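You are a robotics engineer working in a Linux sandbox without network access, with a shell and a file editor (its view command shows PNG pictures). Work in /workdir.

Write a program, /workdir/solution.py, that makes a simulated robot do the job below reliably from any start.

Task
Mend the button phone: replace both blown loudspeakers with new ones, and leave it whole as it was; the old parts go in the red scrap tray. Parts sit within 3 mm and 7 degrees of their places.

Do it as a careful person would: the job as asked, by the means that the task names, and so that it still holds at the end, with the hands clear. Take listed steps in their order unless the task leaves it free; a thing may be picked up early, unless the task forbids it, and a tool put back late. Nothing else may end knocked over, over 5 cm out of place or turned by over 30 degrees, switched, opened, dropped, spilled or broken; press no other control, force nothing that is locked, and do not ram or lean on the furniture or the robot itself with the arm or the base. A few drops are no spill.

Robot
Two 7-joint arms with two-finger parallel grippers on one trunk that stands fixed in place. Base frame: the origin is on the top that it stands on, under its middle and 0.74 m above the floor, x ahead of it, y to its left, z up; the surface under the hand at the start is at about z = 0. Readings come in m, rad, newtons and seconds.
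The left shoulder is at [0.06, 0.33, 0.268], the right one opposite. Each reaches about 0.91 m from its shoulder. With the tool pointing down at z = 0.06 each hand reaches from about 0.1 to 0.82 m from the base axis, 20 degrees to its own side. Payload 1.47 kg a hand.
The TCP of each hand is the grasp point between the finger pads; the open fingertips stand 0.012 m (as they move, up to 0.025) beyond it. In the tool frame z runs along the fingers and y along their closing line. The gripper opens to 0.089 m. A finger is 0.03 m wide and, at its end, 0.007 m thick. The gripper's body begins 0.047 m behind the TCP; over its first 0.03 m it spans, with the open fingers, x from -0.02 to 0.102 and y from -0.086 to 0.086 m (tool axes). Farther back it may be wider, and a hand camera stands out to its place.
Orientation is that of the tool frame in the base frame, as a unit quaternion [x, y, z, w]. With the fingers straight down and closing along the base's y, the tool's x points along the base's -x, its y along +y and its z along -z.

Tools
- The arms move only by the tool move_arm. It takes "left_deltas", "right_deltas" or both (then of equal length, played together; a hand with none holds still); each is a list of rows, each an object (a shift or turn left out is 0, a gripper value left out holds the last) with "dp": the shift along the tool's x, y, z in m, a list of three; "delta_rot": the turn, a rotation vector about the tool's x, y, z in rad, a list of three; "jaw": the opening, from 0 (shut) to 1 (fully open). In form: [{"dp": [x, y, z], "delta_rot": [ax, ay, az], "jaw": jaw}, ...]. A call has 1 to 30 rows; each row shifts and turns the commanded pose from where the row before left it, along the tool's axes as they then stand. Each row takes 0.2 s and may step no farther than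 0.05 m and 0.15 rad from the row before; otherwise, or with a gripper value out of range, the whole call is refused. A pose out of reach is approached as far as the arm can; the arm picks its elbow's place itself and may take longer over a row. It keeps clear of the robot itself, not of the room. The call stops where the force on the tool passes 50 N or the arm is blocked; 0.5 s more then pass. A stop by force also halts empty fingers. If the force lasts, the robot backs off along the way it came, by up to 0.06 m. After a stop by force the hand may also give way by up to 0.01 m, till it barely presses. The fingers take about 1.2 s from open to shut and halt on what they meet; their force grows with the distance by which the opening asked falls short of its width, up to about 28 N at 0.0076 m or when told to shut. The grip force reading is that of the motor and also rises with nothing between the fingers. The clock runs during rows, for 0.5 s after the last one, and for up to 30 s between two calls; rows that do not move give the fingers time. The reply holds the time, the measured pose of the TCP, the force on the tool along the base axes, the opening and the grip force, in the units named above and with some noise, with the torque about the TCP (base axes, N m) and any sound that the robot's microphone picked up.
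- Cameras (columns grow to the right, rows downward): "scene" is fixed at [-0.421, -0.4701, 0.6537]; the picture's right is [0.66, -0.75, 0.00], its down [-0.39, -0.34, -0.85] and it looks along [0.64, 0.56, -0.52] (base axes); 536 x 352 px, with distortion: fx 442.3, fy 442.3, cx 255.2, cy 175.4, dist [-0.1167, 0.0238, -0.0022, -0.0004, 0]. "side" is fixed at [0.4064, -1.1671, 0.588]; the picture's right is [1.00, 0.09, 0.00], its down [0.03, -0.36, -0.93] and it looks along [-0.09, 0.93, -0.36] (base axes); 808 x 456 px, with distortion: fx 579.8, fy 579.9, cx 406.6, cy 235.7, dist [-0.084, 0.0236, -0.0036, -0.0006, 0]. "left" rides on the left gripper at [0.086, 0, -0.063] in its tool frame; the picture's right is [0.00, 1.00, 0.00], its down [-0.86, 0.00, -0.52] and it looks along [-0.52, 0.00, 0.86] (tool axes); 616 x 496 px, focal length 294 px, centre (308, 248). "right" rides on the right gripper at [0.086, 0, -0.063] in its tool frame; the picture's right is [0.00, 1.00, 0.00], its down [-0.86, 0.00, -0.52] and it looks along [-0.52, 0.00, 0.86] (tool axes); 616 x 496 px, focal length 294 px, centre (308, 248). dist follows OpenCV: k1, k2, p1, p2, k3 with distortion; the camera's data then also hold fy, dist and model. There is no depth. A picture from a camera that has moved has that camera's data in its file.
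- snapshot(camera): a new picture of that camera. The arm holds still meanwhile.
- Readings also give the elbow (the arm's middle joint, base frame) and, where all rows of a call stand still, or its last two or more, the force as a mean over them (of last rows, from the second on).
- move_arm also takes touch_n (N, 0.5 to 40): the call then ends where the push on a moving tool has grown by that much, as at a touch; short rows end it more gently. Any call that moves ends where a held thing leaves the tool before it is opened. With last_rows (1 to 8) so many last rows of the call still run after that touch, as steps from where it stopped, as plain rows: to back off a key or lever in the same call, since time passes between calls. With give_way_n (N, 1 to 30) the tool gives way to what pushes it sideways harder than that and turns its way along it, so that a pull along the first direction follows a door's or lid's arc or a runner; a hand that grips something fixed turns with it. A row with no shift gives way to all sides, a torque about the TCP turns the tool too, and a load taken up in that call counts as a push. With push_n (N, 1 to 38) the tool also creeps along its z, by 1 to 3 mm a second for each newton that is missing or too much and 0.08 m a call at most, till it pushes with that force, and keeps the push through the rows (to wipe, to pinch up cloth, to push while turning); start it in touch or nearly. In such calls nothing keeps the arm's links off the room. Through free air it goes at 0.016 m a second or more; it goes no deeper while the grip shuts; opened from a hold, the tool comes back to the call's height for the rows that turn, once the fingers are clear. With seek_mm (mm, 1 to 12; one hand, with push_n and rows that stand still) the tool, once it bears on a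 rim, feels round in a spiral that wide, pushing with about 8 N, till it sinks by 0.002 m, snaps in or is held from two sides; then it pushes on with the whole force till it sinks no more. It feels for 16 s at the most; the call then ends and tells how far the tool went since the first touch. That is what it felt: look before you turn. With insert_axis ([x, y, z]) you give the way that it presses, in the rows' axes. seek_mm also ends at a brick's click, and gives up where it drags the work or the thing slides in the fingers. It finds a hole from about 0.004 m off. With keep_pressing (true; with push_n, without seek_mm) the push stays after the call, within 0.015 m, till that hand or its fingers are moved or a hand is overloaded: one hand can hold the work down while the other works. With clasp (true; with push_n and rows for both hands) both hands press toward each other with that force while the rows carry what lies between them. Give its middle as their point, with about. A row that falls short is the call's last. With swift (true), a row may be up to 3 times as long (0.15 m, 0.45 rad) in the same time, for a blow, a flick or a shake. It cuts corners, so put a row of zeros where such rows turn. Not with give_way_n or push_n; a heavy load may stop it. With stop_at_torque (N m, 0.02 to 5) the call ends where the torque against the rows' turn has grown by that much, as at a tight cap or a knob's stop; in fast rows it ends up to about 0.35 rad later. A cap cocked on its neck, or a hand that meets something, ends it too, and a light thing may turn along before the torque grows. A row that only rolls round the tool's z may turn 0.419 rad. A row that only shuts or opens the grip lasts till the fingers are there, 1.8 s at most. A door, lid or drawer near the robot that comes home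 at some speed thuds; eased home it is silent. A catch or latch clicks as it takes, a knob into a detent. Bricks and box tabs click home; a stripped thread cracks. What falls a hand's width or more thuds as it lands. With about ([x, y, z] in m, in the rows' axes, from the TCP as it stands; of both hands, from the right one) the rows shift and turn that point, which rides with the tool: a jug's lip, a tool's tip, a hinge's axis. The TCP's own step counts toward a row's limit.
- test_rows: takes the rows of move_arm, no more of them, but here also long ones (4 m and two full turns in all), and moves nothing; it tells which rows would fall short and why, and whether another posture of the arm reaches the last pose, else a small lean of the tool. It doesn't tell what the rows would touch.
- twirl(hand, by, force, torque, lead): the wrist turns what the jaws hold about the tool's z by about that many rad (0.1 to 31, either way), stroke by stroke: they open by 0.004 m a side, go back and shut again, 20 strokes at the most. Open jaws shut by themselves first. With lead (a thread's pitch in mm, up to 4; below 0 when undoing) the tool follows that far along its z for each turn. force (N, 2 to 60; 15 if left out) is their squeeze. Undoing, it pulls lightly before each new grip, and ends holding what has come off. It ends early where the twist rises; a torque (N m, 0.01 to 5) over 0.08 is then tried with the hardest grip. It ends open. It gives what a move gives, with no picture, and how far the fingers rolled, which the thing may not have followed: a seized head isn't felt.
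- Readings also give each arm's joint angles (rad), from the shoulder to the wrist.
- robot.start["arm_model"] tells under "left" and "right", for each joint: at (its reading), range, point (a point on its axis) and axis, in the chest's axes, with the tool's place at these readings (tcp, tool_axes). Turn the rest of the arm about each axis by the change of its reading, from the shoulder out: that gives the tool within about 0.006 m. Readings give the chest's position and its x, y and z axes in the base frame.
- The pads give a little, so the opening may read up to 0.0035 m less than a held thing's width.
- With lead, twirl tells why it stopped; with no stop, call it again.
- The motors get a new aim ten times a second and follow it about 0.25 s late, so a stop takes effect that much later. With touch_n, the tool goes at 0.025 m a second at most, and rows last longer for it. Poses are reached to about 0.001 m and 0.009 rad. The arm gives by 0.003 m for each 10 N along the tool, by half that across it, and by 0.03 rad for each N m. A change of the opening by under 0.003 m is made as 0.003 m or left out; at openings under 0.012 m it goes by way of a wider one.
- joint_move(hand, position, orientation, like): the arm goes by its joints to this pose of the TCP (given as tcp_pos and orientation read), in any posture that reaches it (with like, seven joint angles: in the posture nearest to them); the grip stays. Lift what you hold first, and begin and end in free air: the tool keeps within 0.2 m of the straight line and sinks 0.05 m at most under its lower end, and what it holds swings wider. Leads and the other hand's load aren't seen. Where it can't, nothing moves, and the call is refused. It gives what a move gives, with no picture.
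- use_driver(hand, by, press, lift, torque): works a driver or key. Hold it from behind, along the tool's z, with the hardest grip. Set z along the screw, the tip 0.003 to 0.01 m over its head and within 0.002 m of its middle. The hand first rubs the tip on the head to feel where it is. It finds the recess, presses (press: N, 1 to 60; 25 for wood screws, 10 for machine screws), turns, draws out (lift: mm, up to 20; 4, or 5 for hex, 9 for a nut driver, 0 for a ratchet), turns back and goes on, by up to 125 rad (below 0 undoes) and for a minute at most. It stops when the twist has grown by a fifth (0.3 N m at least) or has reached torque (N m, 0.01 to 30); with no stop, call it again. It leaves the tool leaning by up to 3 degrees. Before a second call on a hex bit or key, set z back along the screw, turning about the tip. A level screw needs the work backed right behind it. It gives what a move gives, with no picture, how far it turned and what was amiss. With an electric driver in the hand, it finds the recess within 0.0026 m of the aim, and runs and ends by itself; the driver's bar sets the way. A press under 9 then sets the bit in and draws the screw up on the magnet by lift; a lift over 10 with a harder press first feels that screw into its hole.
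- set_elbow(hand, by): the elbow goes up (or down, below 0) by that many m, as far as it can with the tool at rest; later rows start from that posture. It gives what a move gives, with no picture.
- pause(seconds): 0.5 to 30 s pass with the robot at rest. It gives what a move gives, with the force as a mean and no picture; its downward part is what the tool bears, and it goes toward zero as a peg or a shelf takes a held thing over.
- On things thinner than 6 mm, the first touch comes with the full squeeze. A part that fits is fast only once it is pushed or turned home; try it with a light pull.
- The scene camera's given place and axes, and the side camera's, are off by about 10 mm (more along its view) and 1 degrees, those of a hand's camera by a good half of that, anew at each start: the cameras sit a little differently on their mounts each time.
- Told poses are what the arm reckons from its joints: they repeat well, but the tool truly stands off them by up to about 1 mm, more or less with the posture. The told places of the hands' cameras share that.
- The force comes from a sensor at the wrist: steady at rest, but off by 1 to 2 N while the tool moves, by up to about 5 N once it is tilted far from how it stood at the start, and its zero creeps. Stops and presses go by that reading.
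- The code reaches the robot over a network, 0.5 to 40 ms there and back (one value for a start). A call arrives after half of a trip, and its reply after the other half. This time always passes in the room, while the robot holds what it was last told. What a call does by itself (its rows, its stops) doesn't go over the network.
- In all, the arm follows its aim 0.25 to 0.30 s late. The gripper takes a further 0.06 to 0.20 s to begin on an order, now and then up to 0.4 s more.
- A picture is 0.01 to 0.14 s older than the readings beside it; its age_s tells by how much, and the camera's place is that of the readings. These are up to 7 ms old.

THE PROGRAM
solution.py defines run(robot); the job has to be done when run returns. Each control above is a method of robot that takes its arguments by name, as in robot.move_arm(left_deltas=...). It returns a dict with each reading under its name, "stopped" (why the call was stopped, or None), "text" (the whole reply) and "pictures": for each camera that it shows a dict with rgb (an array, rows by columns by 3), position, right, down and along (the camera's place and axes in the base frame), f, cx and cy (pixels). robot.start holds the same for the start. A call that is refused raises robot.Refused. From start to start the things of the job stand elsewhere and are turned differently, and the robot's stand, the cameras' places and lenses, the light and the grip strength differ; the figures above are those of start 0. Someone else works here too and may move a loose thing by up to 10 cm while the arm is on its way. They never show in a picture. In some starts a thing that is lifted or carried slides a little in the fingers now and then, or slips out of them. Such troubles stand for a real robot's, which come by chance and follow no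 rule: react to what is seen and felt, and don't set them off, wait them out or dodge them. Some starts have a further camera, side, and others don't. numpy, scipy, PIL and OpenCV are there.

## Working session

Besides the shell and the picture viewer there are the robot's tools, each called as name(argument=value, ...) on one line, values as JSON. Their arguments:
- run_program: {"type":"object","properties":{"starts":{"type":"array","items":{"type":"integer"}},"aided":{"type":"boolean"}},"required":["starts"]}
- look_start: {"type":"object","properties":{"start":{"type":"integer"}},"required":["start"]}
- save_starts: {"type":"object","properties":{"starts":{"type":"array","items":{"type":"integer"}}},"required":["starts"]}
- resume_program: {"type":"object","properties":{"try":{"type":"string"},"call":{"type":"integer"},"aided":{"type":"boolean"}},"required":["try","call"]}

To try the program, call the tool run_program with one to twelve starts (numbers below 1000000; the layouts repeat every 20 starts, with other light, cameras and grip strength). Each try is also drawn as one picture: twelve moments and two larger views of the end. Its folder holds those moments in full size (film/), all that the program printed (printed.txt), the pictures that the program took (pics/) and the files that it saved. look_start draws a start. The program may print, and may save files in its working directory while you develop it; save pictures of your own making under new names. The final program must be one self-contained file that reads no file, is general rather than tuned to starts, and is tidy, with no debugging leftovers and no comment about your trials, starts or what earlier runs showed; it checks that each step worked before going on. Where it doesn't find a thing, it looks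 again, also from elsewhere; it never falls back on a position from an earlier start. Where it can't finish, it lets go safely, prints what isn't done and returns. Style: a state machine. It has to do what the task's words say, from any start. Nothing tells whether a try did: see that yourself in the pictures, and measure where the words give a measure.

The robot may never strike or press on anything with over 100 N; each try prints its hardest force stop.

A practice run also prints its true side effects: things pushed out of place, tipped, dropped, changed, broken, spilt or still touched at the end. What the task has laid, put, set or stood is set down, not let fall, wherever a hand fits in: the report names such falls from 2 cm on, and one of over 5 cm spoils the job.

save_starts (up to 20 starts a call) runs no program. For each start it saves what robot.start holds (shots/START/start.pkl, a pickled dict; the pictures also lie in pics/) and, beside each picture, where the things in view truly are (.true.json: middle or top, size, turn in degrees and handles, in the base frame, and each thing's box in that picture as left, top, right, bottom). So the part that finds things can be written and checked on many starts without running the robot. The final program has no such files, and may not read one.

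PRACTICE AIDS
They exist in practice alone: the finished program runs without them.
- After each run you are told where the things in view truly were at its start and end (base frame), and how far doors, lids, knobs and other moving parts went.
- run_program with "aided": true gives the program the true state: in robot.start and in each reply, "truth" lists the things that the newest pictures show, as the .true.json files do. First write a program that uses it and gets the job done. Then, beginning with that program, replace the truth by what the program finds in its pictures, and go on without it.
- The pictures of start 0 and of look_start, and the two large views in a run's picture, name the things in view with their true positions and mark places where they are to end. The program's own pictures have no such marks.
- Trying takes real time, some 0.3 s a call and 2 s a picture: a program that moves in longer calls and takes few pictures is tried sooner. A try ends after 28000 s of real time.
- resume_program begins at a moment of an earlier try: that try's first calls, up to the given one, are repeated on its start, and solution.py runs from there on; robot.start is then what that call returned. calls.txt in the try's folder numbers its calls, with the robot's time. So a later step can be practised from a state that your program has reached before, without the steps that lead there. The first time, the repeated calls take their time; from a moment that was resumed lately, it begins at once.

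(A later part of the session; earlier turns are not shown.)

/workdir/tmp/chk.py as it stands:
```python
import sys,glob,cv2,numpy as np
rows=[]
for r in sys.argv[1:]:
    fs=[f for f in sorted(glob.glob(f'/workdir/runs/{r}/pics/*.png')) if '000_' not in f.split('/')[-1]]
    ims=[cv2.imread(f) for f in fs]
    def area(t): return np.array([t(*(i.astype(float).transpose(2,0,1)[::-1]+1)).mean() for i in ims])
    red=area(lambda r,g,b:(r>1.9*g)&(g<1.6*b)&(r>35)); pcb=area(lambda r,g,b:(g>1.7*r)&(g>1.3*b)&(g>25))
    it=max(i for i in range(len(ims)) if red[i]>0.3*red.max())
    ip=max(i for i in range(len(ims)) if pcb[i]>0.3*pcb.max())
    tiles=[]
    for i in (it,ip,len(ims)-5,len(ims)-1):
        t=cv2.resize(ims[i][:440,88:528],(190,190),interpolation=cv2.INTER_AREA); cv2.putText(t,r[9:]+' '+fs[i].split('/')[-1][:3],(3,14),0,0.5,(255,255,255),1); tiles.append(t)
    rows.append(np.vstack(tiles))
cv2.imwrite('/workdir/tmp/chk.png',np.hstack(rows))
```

View /workdir/tmp/show.png

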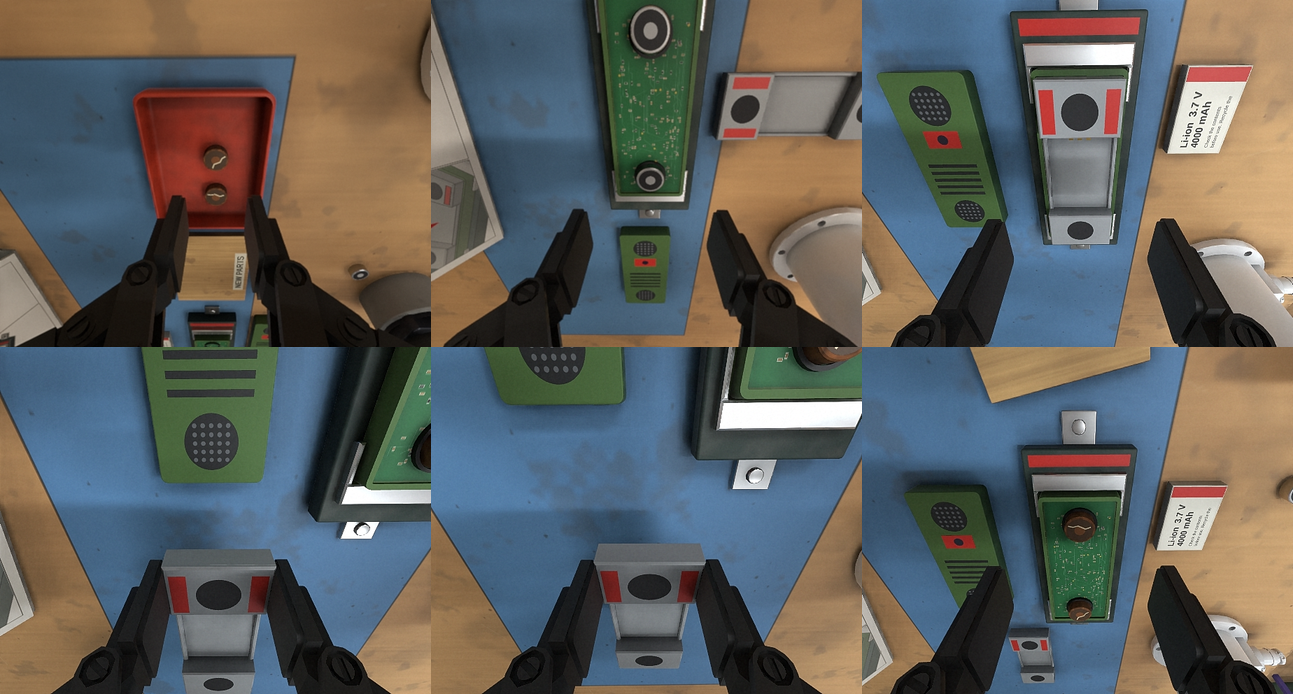

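run_program(starts=[1022,1023,1024,1025,1026,1027,1028,1029])

```text
start 1022: the program ran to its end; ended at 491 s after 324 calls; force stops 0; side effects: none; picture: runs/062_start1022/film.png
truly, at the start (base frame, m): new loudspeaker middle [0.177, 0.205, 0.005], turned -161.0 degrees; new loudspeaker middle [0.337, 0.189, 0.005], turned -98.0 degrees; button phone body middle [0.275, 0.16, 0.024], turned -90.0 degrees; green back cover middle [0.275, 0.16, 0.038], turned -90.0 degrees; red scrap tray top [0.275, -0.225, 0.004], turned -90.0 degrees; button phone leaflet middle [0.507, 0.29, 0.133], turned -86.0 degrees; spares board middle [0.275, -0.06, 0.004], turned -90.0 degrees; red scrap tray middle [0.275, -0.225, 0.013], turned -90.0 degrees
truly, at the end (base frame, m): new loudspeaker middle [0.275, 0.111, 0.033], turned -65.0 degrees; new loudspeaker middle [0.275, 0.209, 0.033], turned -15.0 degrees; button phone body middle [0.275, 0.16, 0.024], turned -90.0 degrees; green back cover middle [0.275, 0.16, 0.038], turned -90.0 degrees; red scrap tray top [0.275, -0.225, 0.004], turned -90.0 degrees; button phone leaflet middle [0.507, 0.29, 0.133], turned -86.0 degrees; spares board middle [0.275, -0.06, 0.004], turned -90.0 degrees
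done: lay aside the back cover
trouble: stopped in row 9 (left hand): the held thing left the tool; the commanded pose is now the measured one
trouble: stopped in row 3 (left hand): the held thing left the tool; the commanded pose is now the measured one
done: lay aside the battery
trouble: stopped in row 1 (left hand): the held thing left the tool; the commanded pose is now the measured one
done: lay aside the inner cover
done: scrap the blown loudspeaker
done: scrap the blown loudspeaker
trouble: the new loudspeaker sits badly between the fingers
done: lay aside the new loudspeaker
done: fit the new loudspeaker
done: fit the new loudspeaker
done: fit the inner cover
trouble: stopped in row 3 (left hand): the held thing left the tool; the commanded pose is now the measured one
done: lay aside the battery
done: fit the battery
done: fit the back cover

start 1023: the program ran to its end; ended at 392 s after 282 calls; force stops 0; side effects: none; picture: runs/062_start1023/film.png
truly, at the start (base frame, m): new loudspeaker middle [0.119, -0.209, 0.005], turned 42.0 degrees; new loudspeaker middle [0.332, -0.394, 0.005], turned -124.0 degrees; button phone body middle [0.223, -0.117, 0.024], turned -45.0 degrees; green back cover middle [0.223, -0.117, 0.038], turned -45.0 degrees; red scrap tray top [0.495, -0.389, 0.004], turned -45.0 degrees; button phone leaflet middle [0.413, -0.024, 0.133], turned -42.0 degrees; red scrap tray middle [0.495, -0.389, 0.013], turned -45.0 degrees; spares board middle [0.378, -0.272, 0.004], turned -45.0 degrees
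truly, at the end (base frame, m): new loudspeaker middle [0.258, -0.151, 0.033], turned -128.0 degrees; new loudspeaker middle [0.188, -0.082, 0.033], turned 114.0 degrees; button phone body middle [0.223, -0.117, 0.024], turned -45.0 degrees; green back cover middle [0.223, -0.117, 0.038], turned -45.0 degrees; red scrap tray top [0.495, -0.389, 0.004], turned -45.0 degrees; button phone leaflet middle [0.413, -0.024, 0.133], turned -42.0 degrees; spares board middle [0.378, -0.272, 0.004], turned -45.0 degrees
done: lay aside the back cover
done: lay aside the battery
done: lay aside the inner cover
done: scrap the blown loudspeaker
done: scrap the blown loudspeaker
trouble: the right hand did not arrive
trouble: the new loudspeaker sits badly between the fingers
done: lay aside the new loudspeaker
done: fit the new loudspeaker
done: fit the new loudspeaker
done: fit the inner cover
done: fit the battery
done: fit the back cover

start 1024: the program ran to its end; ended at 364 s after 276 calls; force stops 0; side effects: none; picture: runs/062_start1024/film.png
truly, at the start (base frame, m): new loudspeaker middle [0.44, -0.016, 0.005], turned -156.0 degrees; new loudspeaker middle [0.207, -0.018, 0.013], turned -41.0 degrees; button phone body middle [0.275, 0.16, 0.024], turned -90.0 degrees; green back cover middle [0.275, 0.16, 0.038], turned -90.0 degrees; red scrap tray top [0.275, -0.225, 0.004], turned -90.0 degrees; button phone leaflet middle [0.547, 0.257, 0.133], turned -88.0 degrees; spares board middle [0.2, -0.068, 0.004], turned -82.0 degrees; red scrap tray middle [0.275, -0.225, 0.013], turned -90.0 degrees
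truly, at the end (base frame, m): new loudspeaker middle [0.275, 0.209, 0.033], turned -168.0 degrees; button phone body middle [0.275, 0.16, 0.024], turned -90.0 degrees; green back cover middle [0.275, 0.16, 0.038], turned -90.0 degrees; button phone leaflet middle [0.547, 0.257, 0.133], turned -88.0 degrees; spares board middle [0.2, -0.068, 0.004], turned -82.0 degrees
done: lay aside the back cover
done: lay aside the battery
done: lay aside the inner cover
done: scrap the blown loudspeaker
done: scrap the blown loudspeaker
done: fit the new loudspeaker
done: fit the new loudspeaker
trouble: stopped in row 3 (left hand): the held thing left the tool; the commanded pose is now the measured one
done: lay aside the inner cover
done: check the new loudspeaker
done: check the new loudspeaker
done: fit the inner cover
done: fit the battery
trouble: stopped in row 3 (left hand): the held thing left the tool; the commanded pose is now the measured one
done: lay aside the back cover
done: check the battery
done: fit the back cover

start 1025: the program ran to its end; ended at 338 s after 270 calls; force stops 0; side effects: none; picture: runs/062_start1025/film.png
truly, at the start (base frame, m): new loudspeaker middle [0.403, 0.01, 0.011], turned -7.0 degrees; new loudspeaker middle [0.294, -0.106, 0.013], turned -173.0 degrees; button phone body middle [0.275, 0.16, 0.024], turned -90.0 degrees; green back cover middle [0.275, 0.16, 0.038], turned -90.0 degrees; red scrap tray top [0.275, -0.225, 0.004], turned -90.0 degrees; spares board middle [0.348, -0.052, 0.004], turned -105.0 degrees; button phone leaflet middle [0.644, 0.233, 0.133], turned -91.0 degrees; red scrap tray middle [0.275, -0.225, 0.013], turned -90.0 degrees
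truly, at the end (base frame, m): new loudspeaker middle [0.275, 0.21, 0.033], turned -137.0 degrees; new loudspeaker middle [0.275, 0.11, 0.033], turned -114.0 degrees; button phone body middle [0.275, 0.16, 0.024], turned -90.0 degrees; green back cover middle [0.275, 0.16, 0.038], turned -90.0 degrees; blown loudspeaker middle [0.268, -0.23, 0.009], turned -90.0 degrees; blown loudspeaker middle [0.269, -0.193, 0.009], turned -90.0 degrees; red scrap tray top [0.275, -0.225, 0.004], turned -90.0 degrees; spares board middle [0.348, -0.052, 0.004], turned -105.0 degrees; button phone leaflet middle [0.644, 0.233, 0.133], turned -91.0 degrees
done: lay aside the back cover
done: lay aside the battery
done: lay aside the inner cover
done: scrap the blown loudspeaker
done: scrap the blown loudspeaker
done: fit the new loudspeaker
trouble: the new loudspeaker sits badly between the fingers
done: lay aside the new loudspeaker
done: fit the new loudspeaker
done: fit the inner cover
done: fit the battery
done: fit the back cover

start 1026: the program ran to its end; ended at 322 s after 267 calls; force stops 0; side effects: none; picture: runs/062_start1026/film.png
truly, at the start (base frame, m): new loudspeaker middle [0.226, 0.001, 0.009], turned 69.0 degrees; new loudspeaker middle [0.39, 0.193, 0.005], turned -27.0 degrees; button phone body middle [0.275, 0.16, 0.024], turned -90.0 degrees; green back cover middle [0.275, 0.16, 0.038], turned -90.0 degrees; red scrap tray top [0.275, -0.225, 0.004], turned -90.0 degrees; button phone leaflet middle [0.563, 0.054, 0.133], turned -97.0 degrees; red scrap tray middle [0.275, -0.225, 0.013], turned -90.0 degrees; spares board middle [0.161, -0.053, 0.004], turned -117.0 degrees
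truly, at the end (base frame, m): new loudspeaker middle [0.275, 0.209, 0.033], turned -76.0 degrees; new loudspeaker middle [0.275, 0.111, 0.033], turned 29.0 degrees; button phone body middle [0.275, 0.16, 0.024], turned -90.0 degrees; green back cover middle [0.275, 0.16, 0.038], turned -90.0 degrees; red scrap tray top [0.275, -0.225, 0.004], turned -90.0 degrees; button phone leaflet middle [0.563, 0.054, 0.133], turned -97.0 degrees; spares board middle [0.161, -0.053, 0.004], turned -117.0 degrees
done: lay aside the back cover
done: lay aside the battery
done: lay aside the inner cover
done: scrap the blown loudspeaker
done: scrap the blown loudspeaker
done: fit the new loudspeaker
trouble: the new loudspeaker sits badly between the fingers
done: lay aside the new loudspeaker
done: fit the new loudspeaker
done: fit the inner cover
done: fit the battery
done: fit the back cover

start 1027: the program ran to its end; ended at 294 s after 236 calls; force stops 0; side effects: none; picture: runs/062_start1027/film.png
truly, at the start (base frame, m): new loudspeaker middle [0.102, 0.138, 0.005], turned -169.0 degrees; new loudspeaker middle [0.192, 0.139, 0.005], turned -70.0 degrees; button phone body middle [0.275, 0.16, 0.024], turned -90.0 degrees; green back cover middle [0.275, 0.16, 0.038], turned -90.0 degrees; red scrap tray top [0.275, -0.225, 0.004], turned -90.0 degrees; spares board middle [0.275, -0.06, 0.004], turned -90.0 degrees; button phone leaflet middle [0.616, 0.135, 0.133], turned -100.0 degrees; red scrap tray middle [0.275, -0.225, 0.013], turned -90.0 degrees
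truly, at the end (base frame, m): new loudspeaker middle [0.274, 0.111, 0.033], turned 177.0 degrees; new loudspeaker middle [0.275, 0.209, 0.033], turned 14.0 degrees; button phone body middle [0.275, 0.16, 0.024], turned -90.0 degrees; green back cover middle [0.275, 0.16, 0.038], turned -90.0 degrees; blown loudspeaker middle [0.268, -0.23, 0.009], turned -90.0 degrees; blown loudspeaker middle [0.268, -0.193, 0.009], turned -90.0 degrees; red scrap tray top [0.275, -0.225, 0.004], turned -90.0 degrees; spares board middle [0.275, -0.06, 0.004], turned -90.0 degrees; button phone leaflet middle [0.616, 0.135, 0.133], turned -100.0 degrees; mug middle [0.69, -0.46, 0.048], turned 50.0 degrees
done: lay aside the back cover
done: lay aside the battery
done: lay aside the inner cover
done: scrap the blown loudspeaker
done: scrap the blown loudspeaker
done: fit the new loudspeaker
done: fit the new loudspeaker
done: fit the inner cover
done: fit the battery
done: fit the back cover

start 1028: the program ran to its end; ended at 329 s after 254 calls; force stops 0; side effects: none; picture: runs/062_start1028/film.png
truly, at the start (base frame, m): new loudspeaker middle [0.175, 0.051, 0.013], turned -42.0 degrees; new loudspeaker middle [0.117, -0.017, 0.01], turned 176.0 degrees; button phone body middle [0.275, 0.16, 0.024], turned -90.0 degrees; green back cover middle [0.275, 0.16, 0.038], turned -90.0 degrees; red scrap tray top [0.275, -0.225, 0.004], turned -90.0 degrees; button phone leaflet middle [0.597, 0.113, 0.133], turned -88.0 degrees; spares board middle [0.185, -0.014, 0.004], turned -53.0 degrees; red scrap tray middle [0.275, -0.225, 0.013], turned -90.0 degrees
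truly, at the end (base frame, m): new loudspeaker middle [0.275, 0.111, 0.033], turned 16.0 degrees; new loudspeaker middle [0.275, 0.209, 0.033], turned 52.0 degrees; button phone body middle [0.275, 0.16, 0.024], turned -90.0 degrees; green back cover middle [0.275, 0.16, 0.038], turned -90.0 degrees; blown loudspeaker middle [0.269, -0.233, 0.009], turned -90.0 degrees; blown loudspeaker middle [0.269, -0.193, 0.009], turned -81.0 degrees; red scrap tray top [0.275, -0.225, 0.004], turned -90.0 degrees; spares board middle [0.185, -0.014, 0.004], turned -53.0 degrees; button phone leaflet middle [0.597, 0.113, 0.133], turned -88.0 degrees
done: lay aside the back cover
done: lay aside the battery
done: lay aside the inner cover
done: scrap the blown loudspeaker
done: scrap the blown loudspeaker
done: fit the new loudspeaker
trouble: the new loudspeaker sits badly between the fingers
done: lay aside the new loudspeaker
done: fit the new loudspeaker
done: fit the inner cover
done: fit the battery
done: fit the back cover

start 1029: the program ran to its end; ended at 304 s after 236 calls; force stops 0; side effects: none; picture: runs/062_start1029/film.png
truly, at the start (base frame, m): new loudspeaker middle [0.153, 0.15, 0.005], turned -142.0 degrees; new loudspeaker middle [0.187, -0.095, 0.013], turned -140.0 degrees; button phone body middle [0.275, 0.16, 0.024], turned -90.0 degrees; green back cover middle [0.275, 0.16, 0.038], turned -90.0 degrees; red scrap tray top [0.275, -0.225, 0.004], turned -90.0 degrees; button phone leaflet middle [0.548, 0.24, 0.133], turned -73.0 degrees; spares board middle [0.175, -0.025, 0.004], turned -99.0 degrees; red scrap tray middle [0.275, -0.225, 0.013], turned -90.0 degrees
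truly, at the end (base frame, m): new loudspeaker middle [0.275, 0.209, 0.033], turned -167.0 degrees; new loudspeaker middle [0.275, 0.111, 0.033], turned 149.0 degrees; button phone body middle [0.275, 0.16, 0.024], turned -90.0 degrees; green back cover middle [0.275, 0.16, 0.038], turned -90.0 degrees; blown loudspeaker middle [0.267, -0.229, 0.009], turned -77.0 degrees; blown loudspeaker middle [0.267, -0.193, 0.009], turned -90.0 degrees; red scrap tray top [0.275, -0.225, 0.004], turned -90.0 degrees; button phone leaflet middle [0.548, 0.24, 0.133], turned -73.0 degrees; spares board middle [0.175, -0.025, 0.004], turned -99.0 degrees
done: lay aside the back cover
done: lay aside the battery
done: lay aside the inner cover
done: scrap the blown loudspeaker
done: scrap the blown loudspeaker
done: fit the new loudspeaker
done: fit the new loudspeaker
done: fit the inner cover
done: fit the battery
done: fit the back cover
```

```bash
cd /workdir; cmp solution.py old/final_061.py && cmp solution.py runs/062_start1029/solution.py && echo same; sed -i 's/red\[i\]>0.5\*red.max()/red[i]>0.3*red.max()/; s/pcb\[i\]>0.6\*pcb.max()/pcb[i]>0.3*pcb.max()/; s/(250,250)/(190,190)/' tmp/chk.py; python tmp/chk.py 062_start1022 062_start1023 062_start1024 062_start1025 062_start1026 062_start1027 062_start1028 062_start1029; for d in runs/061_* runs/062_*; do echo $d done=$(grep -c '^done: fit' $d/printed.txt) slips=$(grep -c 'left the tool\|slipped' $d/printed.txt) missed=$(grep -c 'missed' $d/printed.txt) notdone=$(grep -c 'NOT DONE' $d/printed.txt); done
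```

```text
same
runs/061_start1010 done=5 slips=0 missed=0 notdone=0
runs/061_start1011 done=5 slips=1 missed=1 notdone=0
runs/061_start1012 done=5 slips=0 missed=1 notdone=0
runs/061_start1013 done=5 slips=0 missed=0 notdone=0
runs/061_start1014 done=5 slips=0 missed=0 notdone=0
runs/061_start1015 done=5 slips=0 missed=0 notdone=0
runs/061_start1016 done=5 slips=0 missed=0 notdone=0
runs/061_start1017 done=5 slips=0 missed=1 notdone=0
runs/061_start1018 done=5 slips=0 missed=0 notdone=0
runs/061_start1019 done=5 slips=1 missed=0 notdone=0
runs/061_start1020 done=5 slips=0 missed=0 notdone=0
runs/061_start1021 done=5 slips=0 missed=0 notdone=0
runs/062_start1022 done=5 slips=4 missed=0 notdone=0
runs/062_start1023 done=5 slips=0 missed=0 notdone=0
runs/062_start1024 done=5 slips=2 missed=0 notdone=0
runs/062_start1025 done=5 slips=0 missed=0 notdone=0
runs/062_start1026 done=5 slips=0 missed=0 notdone=0
runs/062_start1027 done=5 slips=0 missed=0 notdone=0
runs/062_start1028 done=5 slips=0 missed=0 notdone=0
runs/062_start1029 done=5 slips=0 missed=0 notdone=0
```

View /workdir/tmp/chk.png

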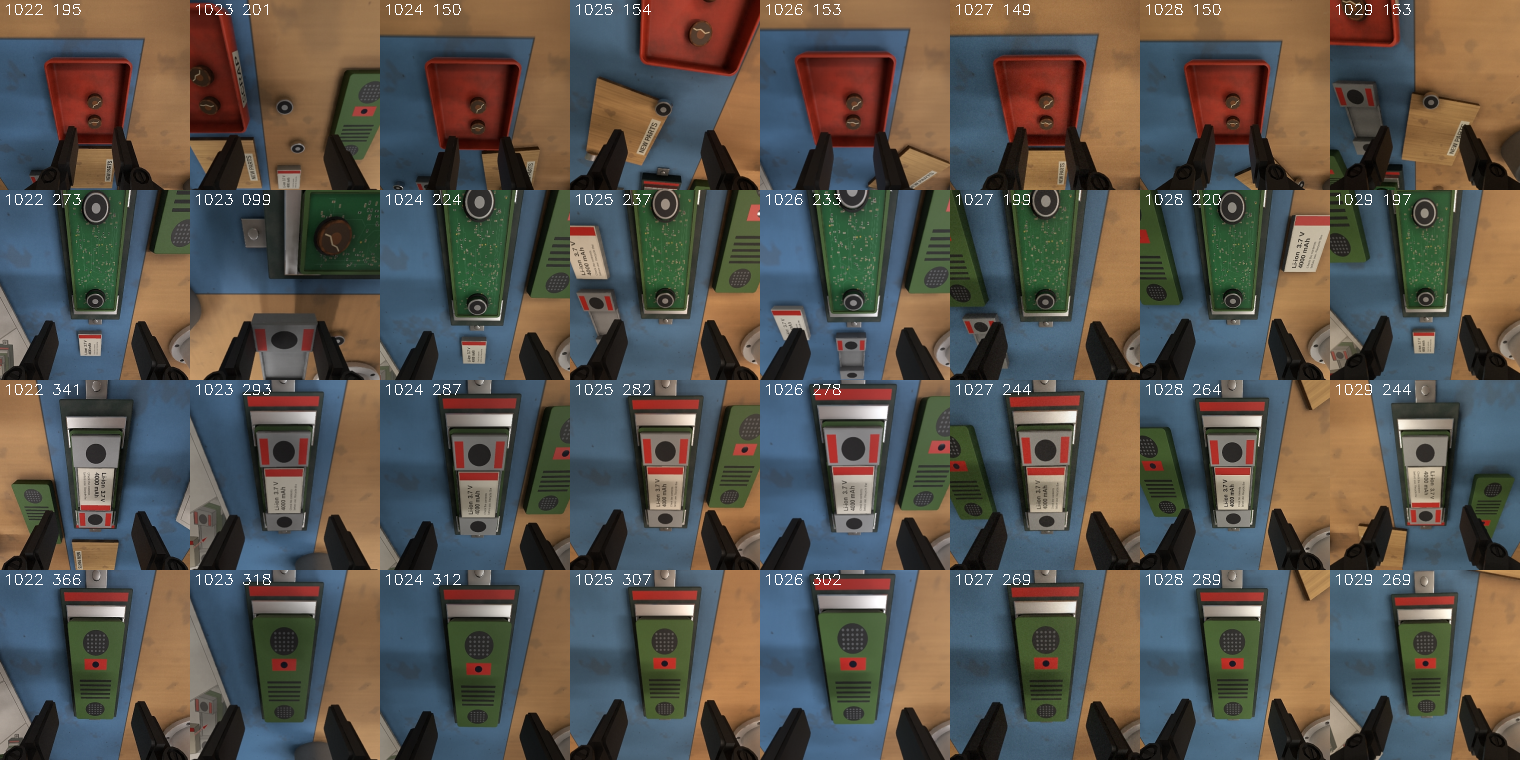

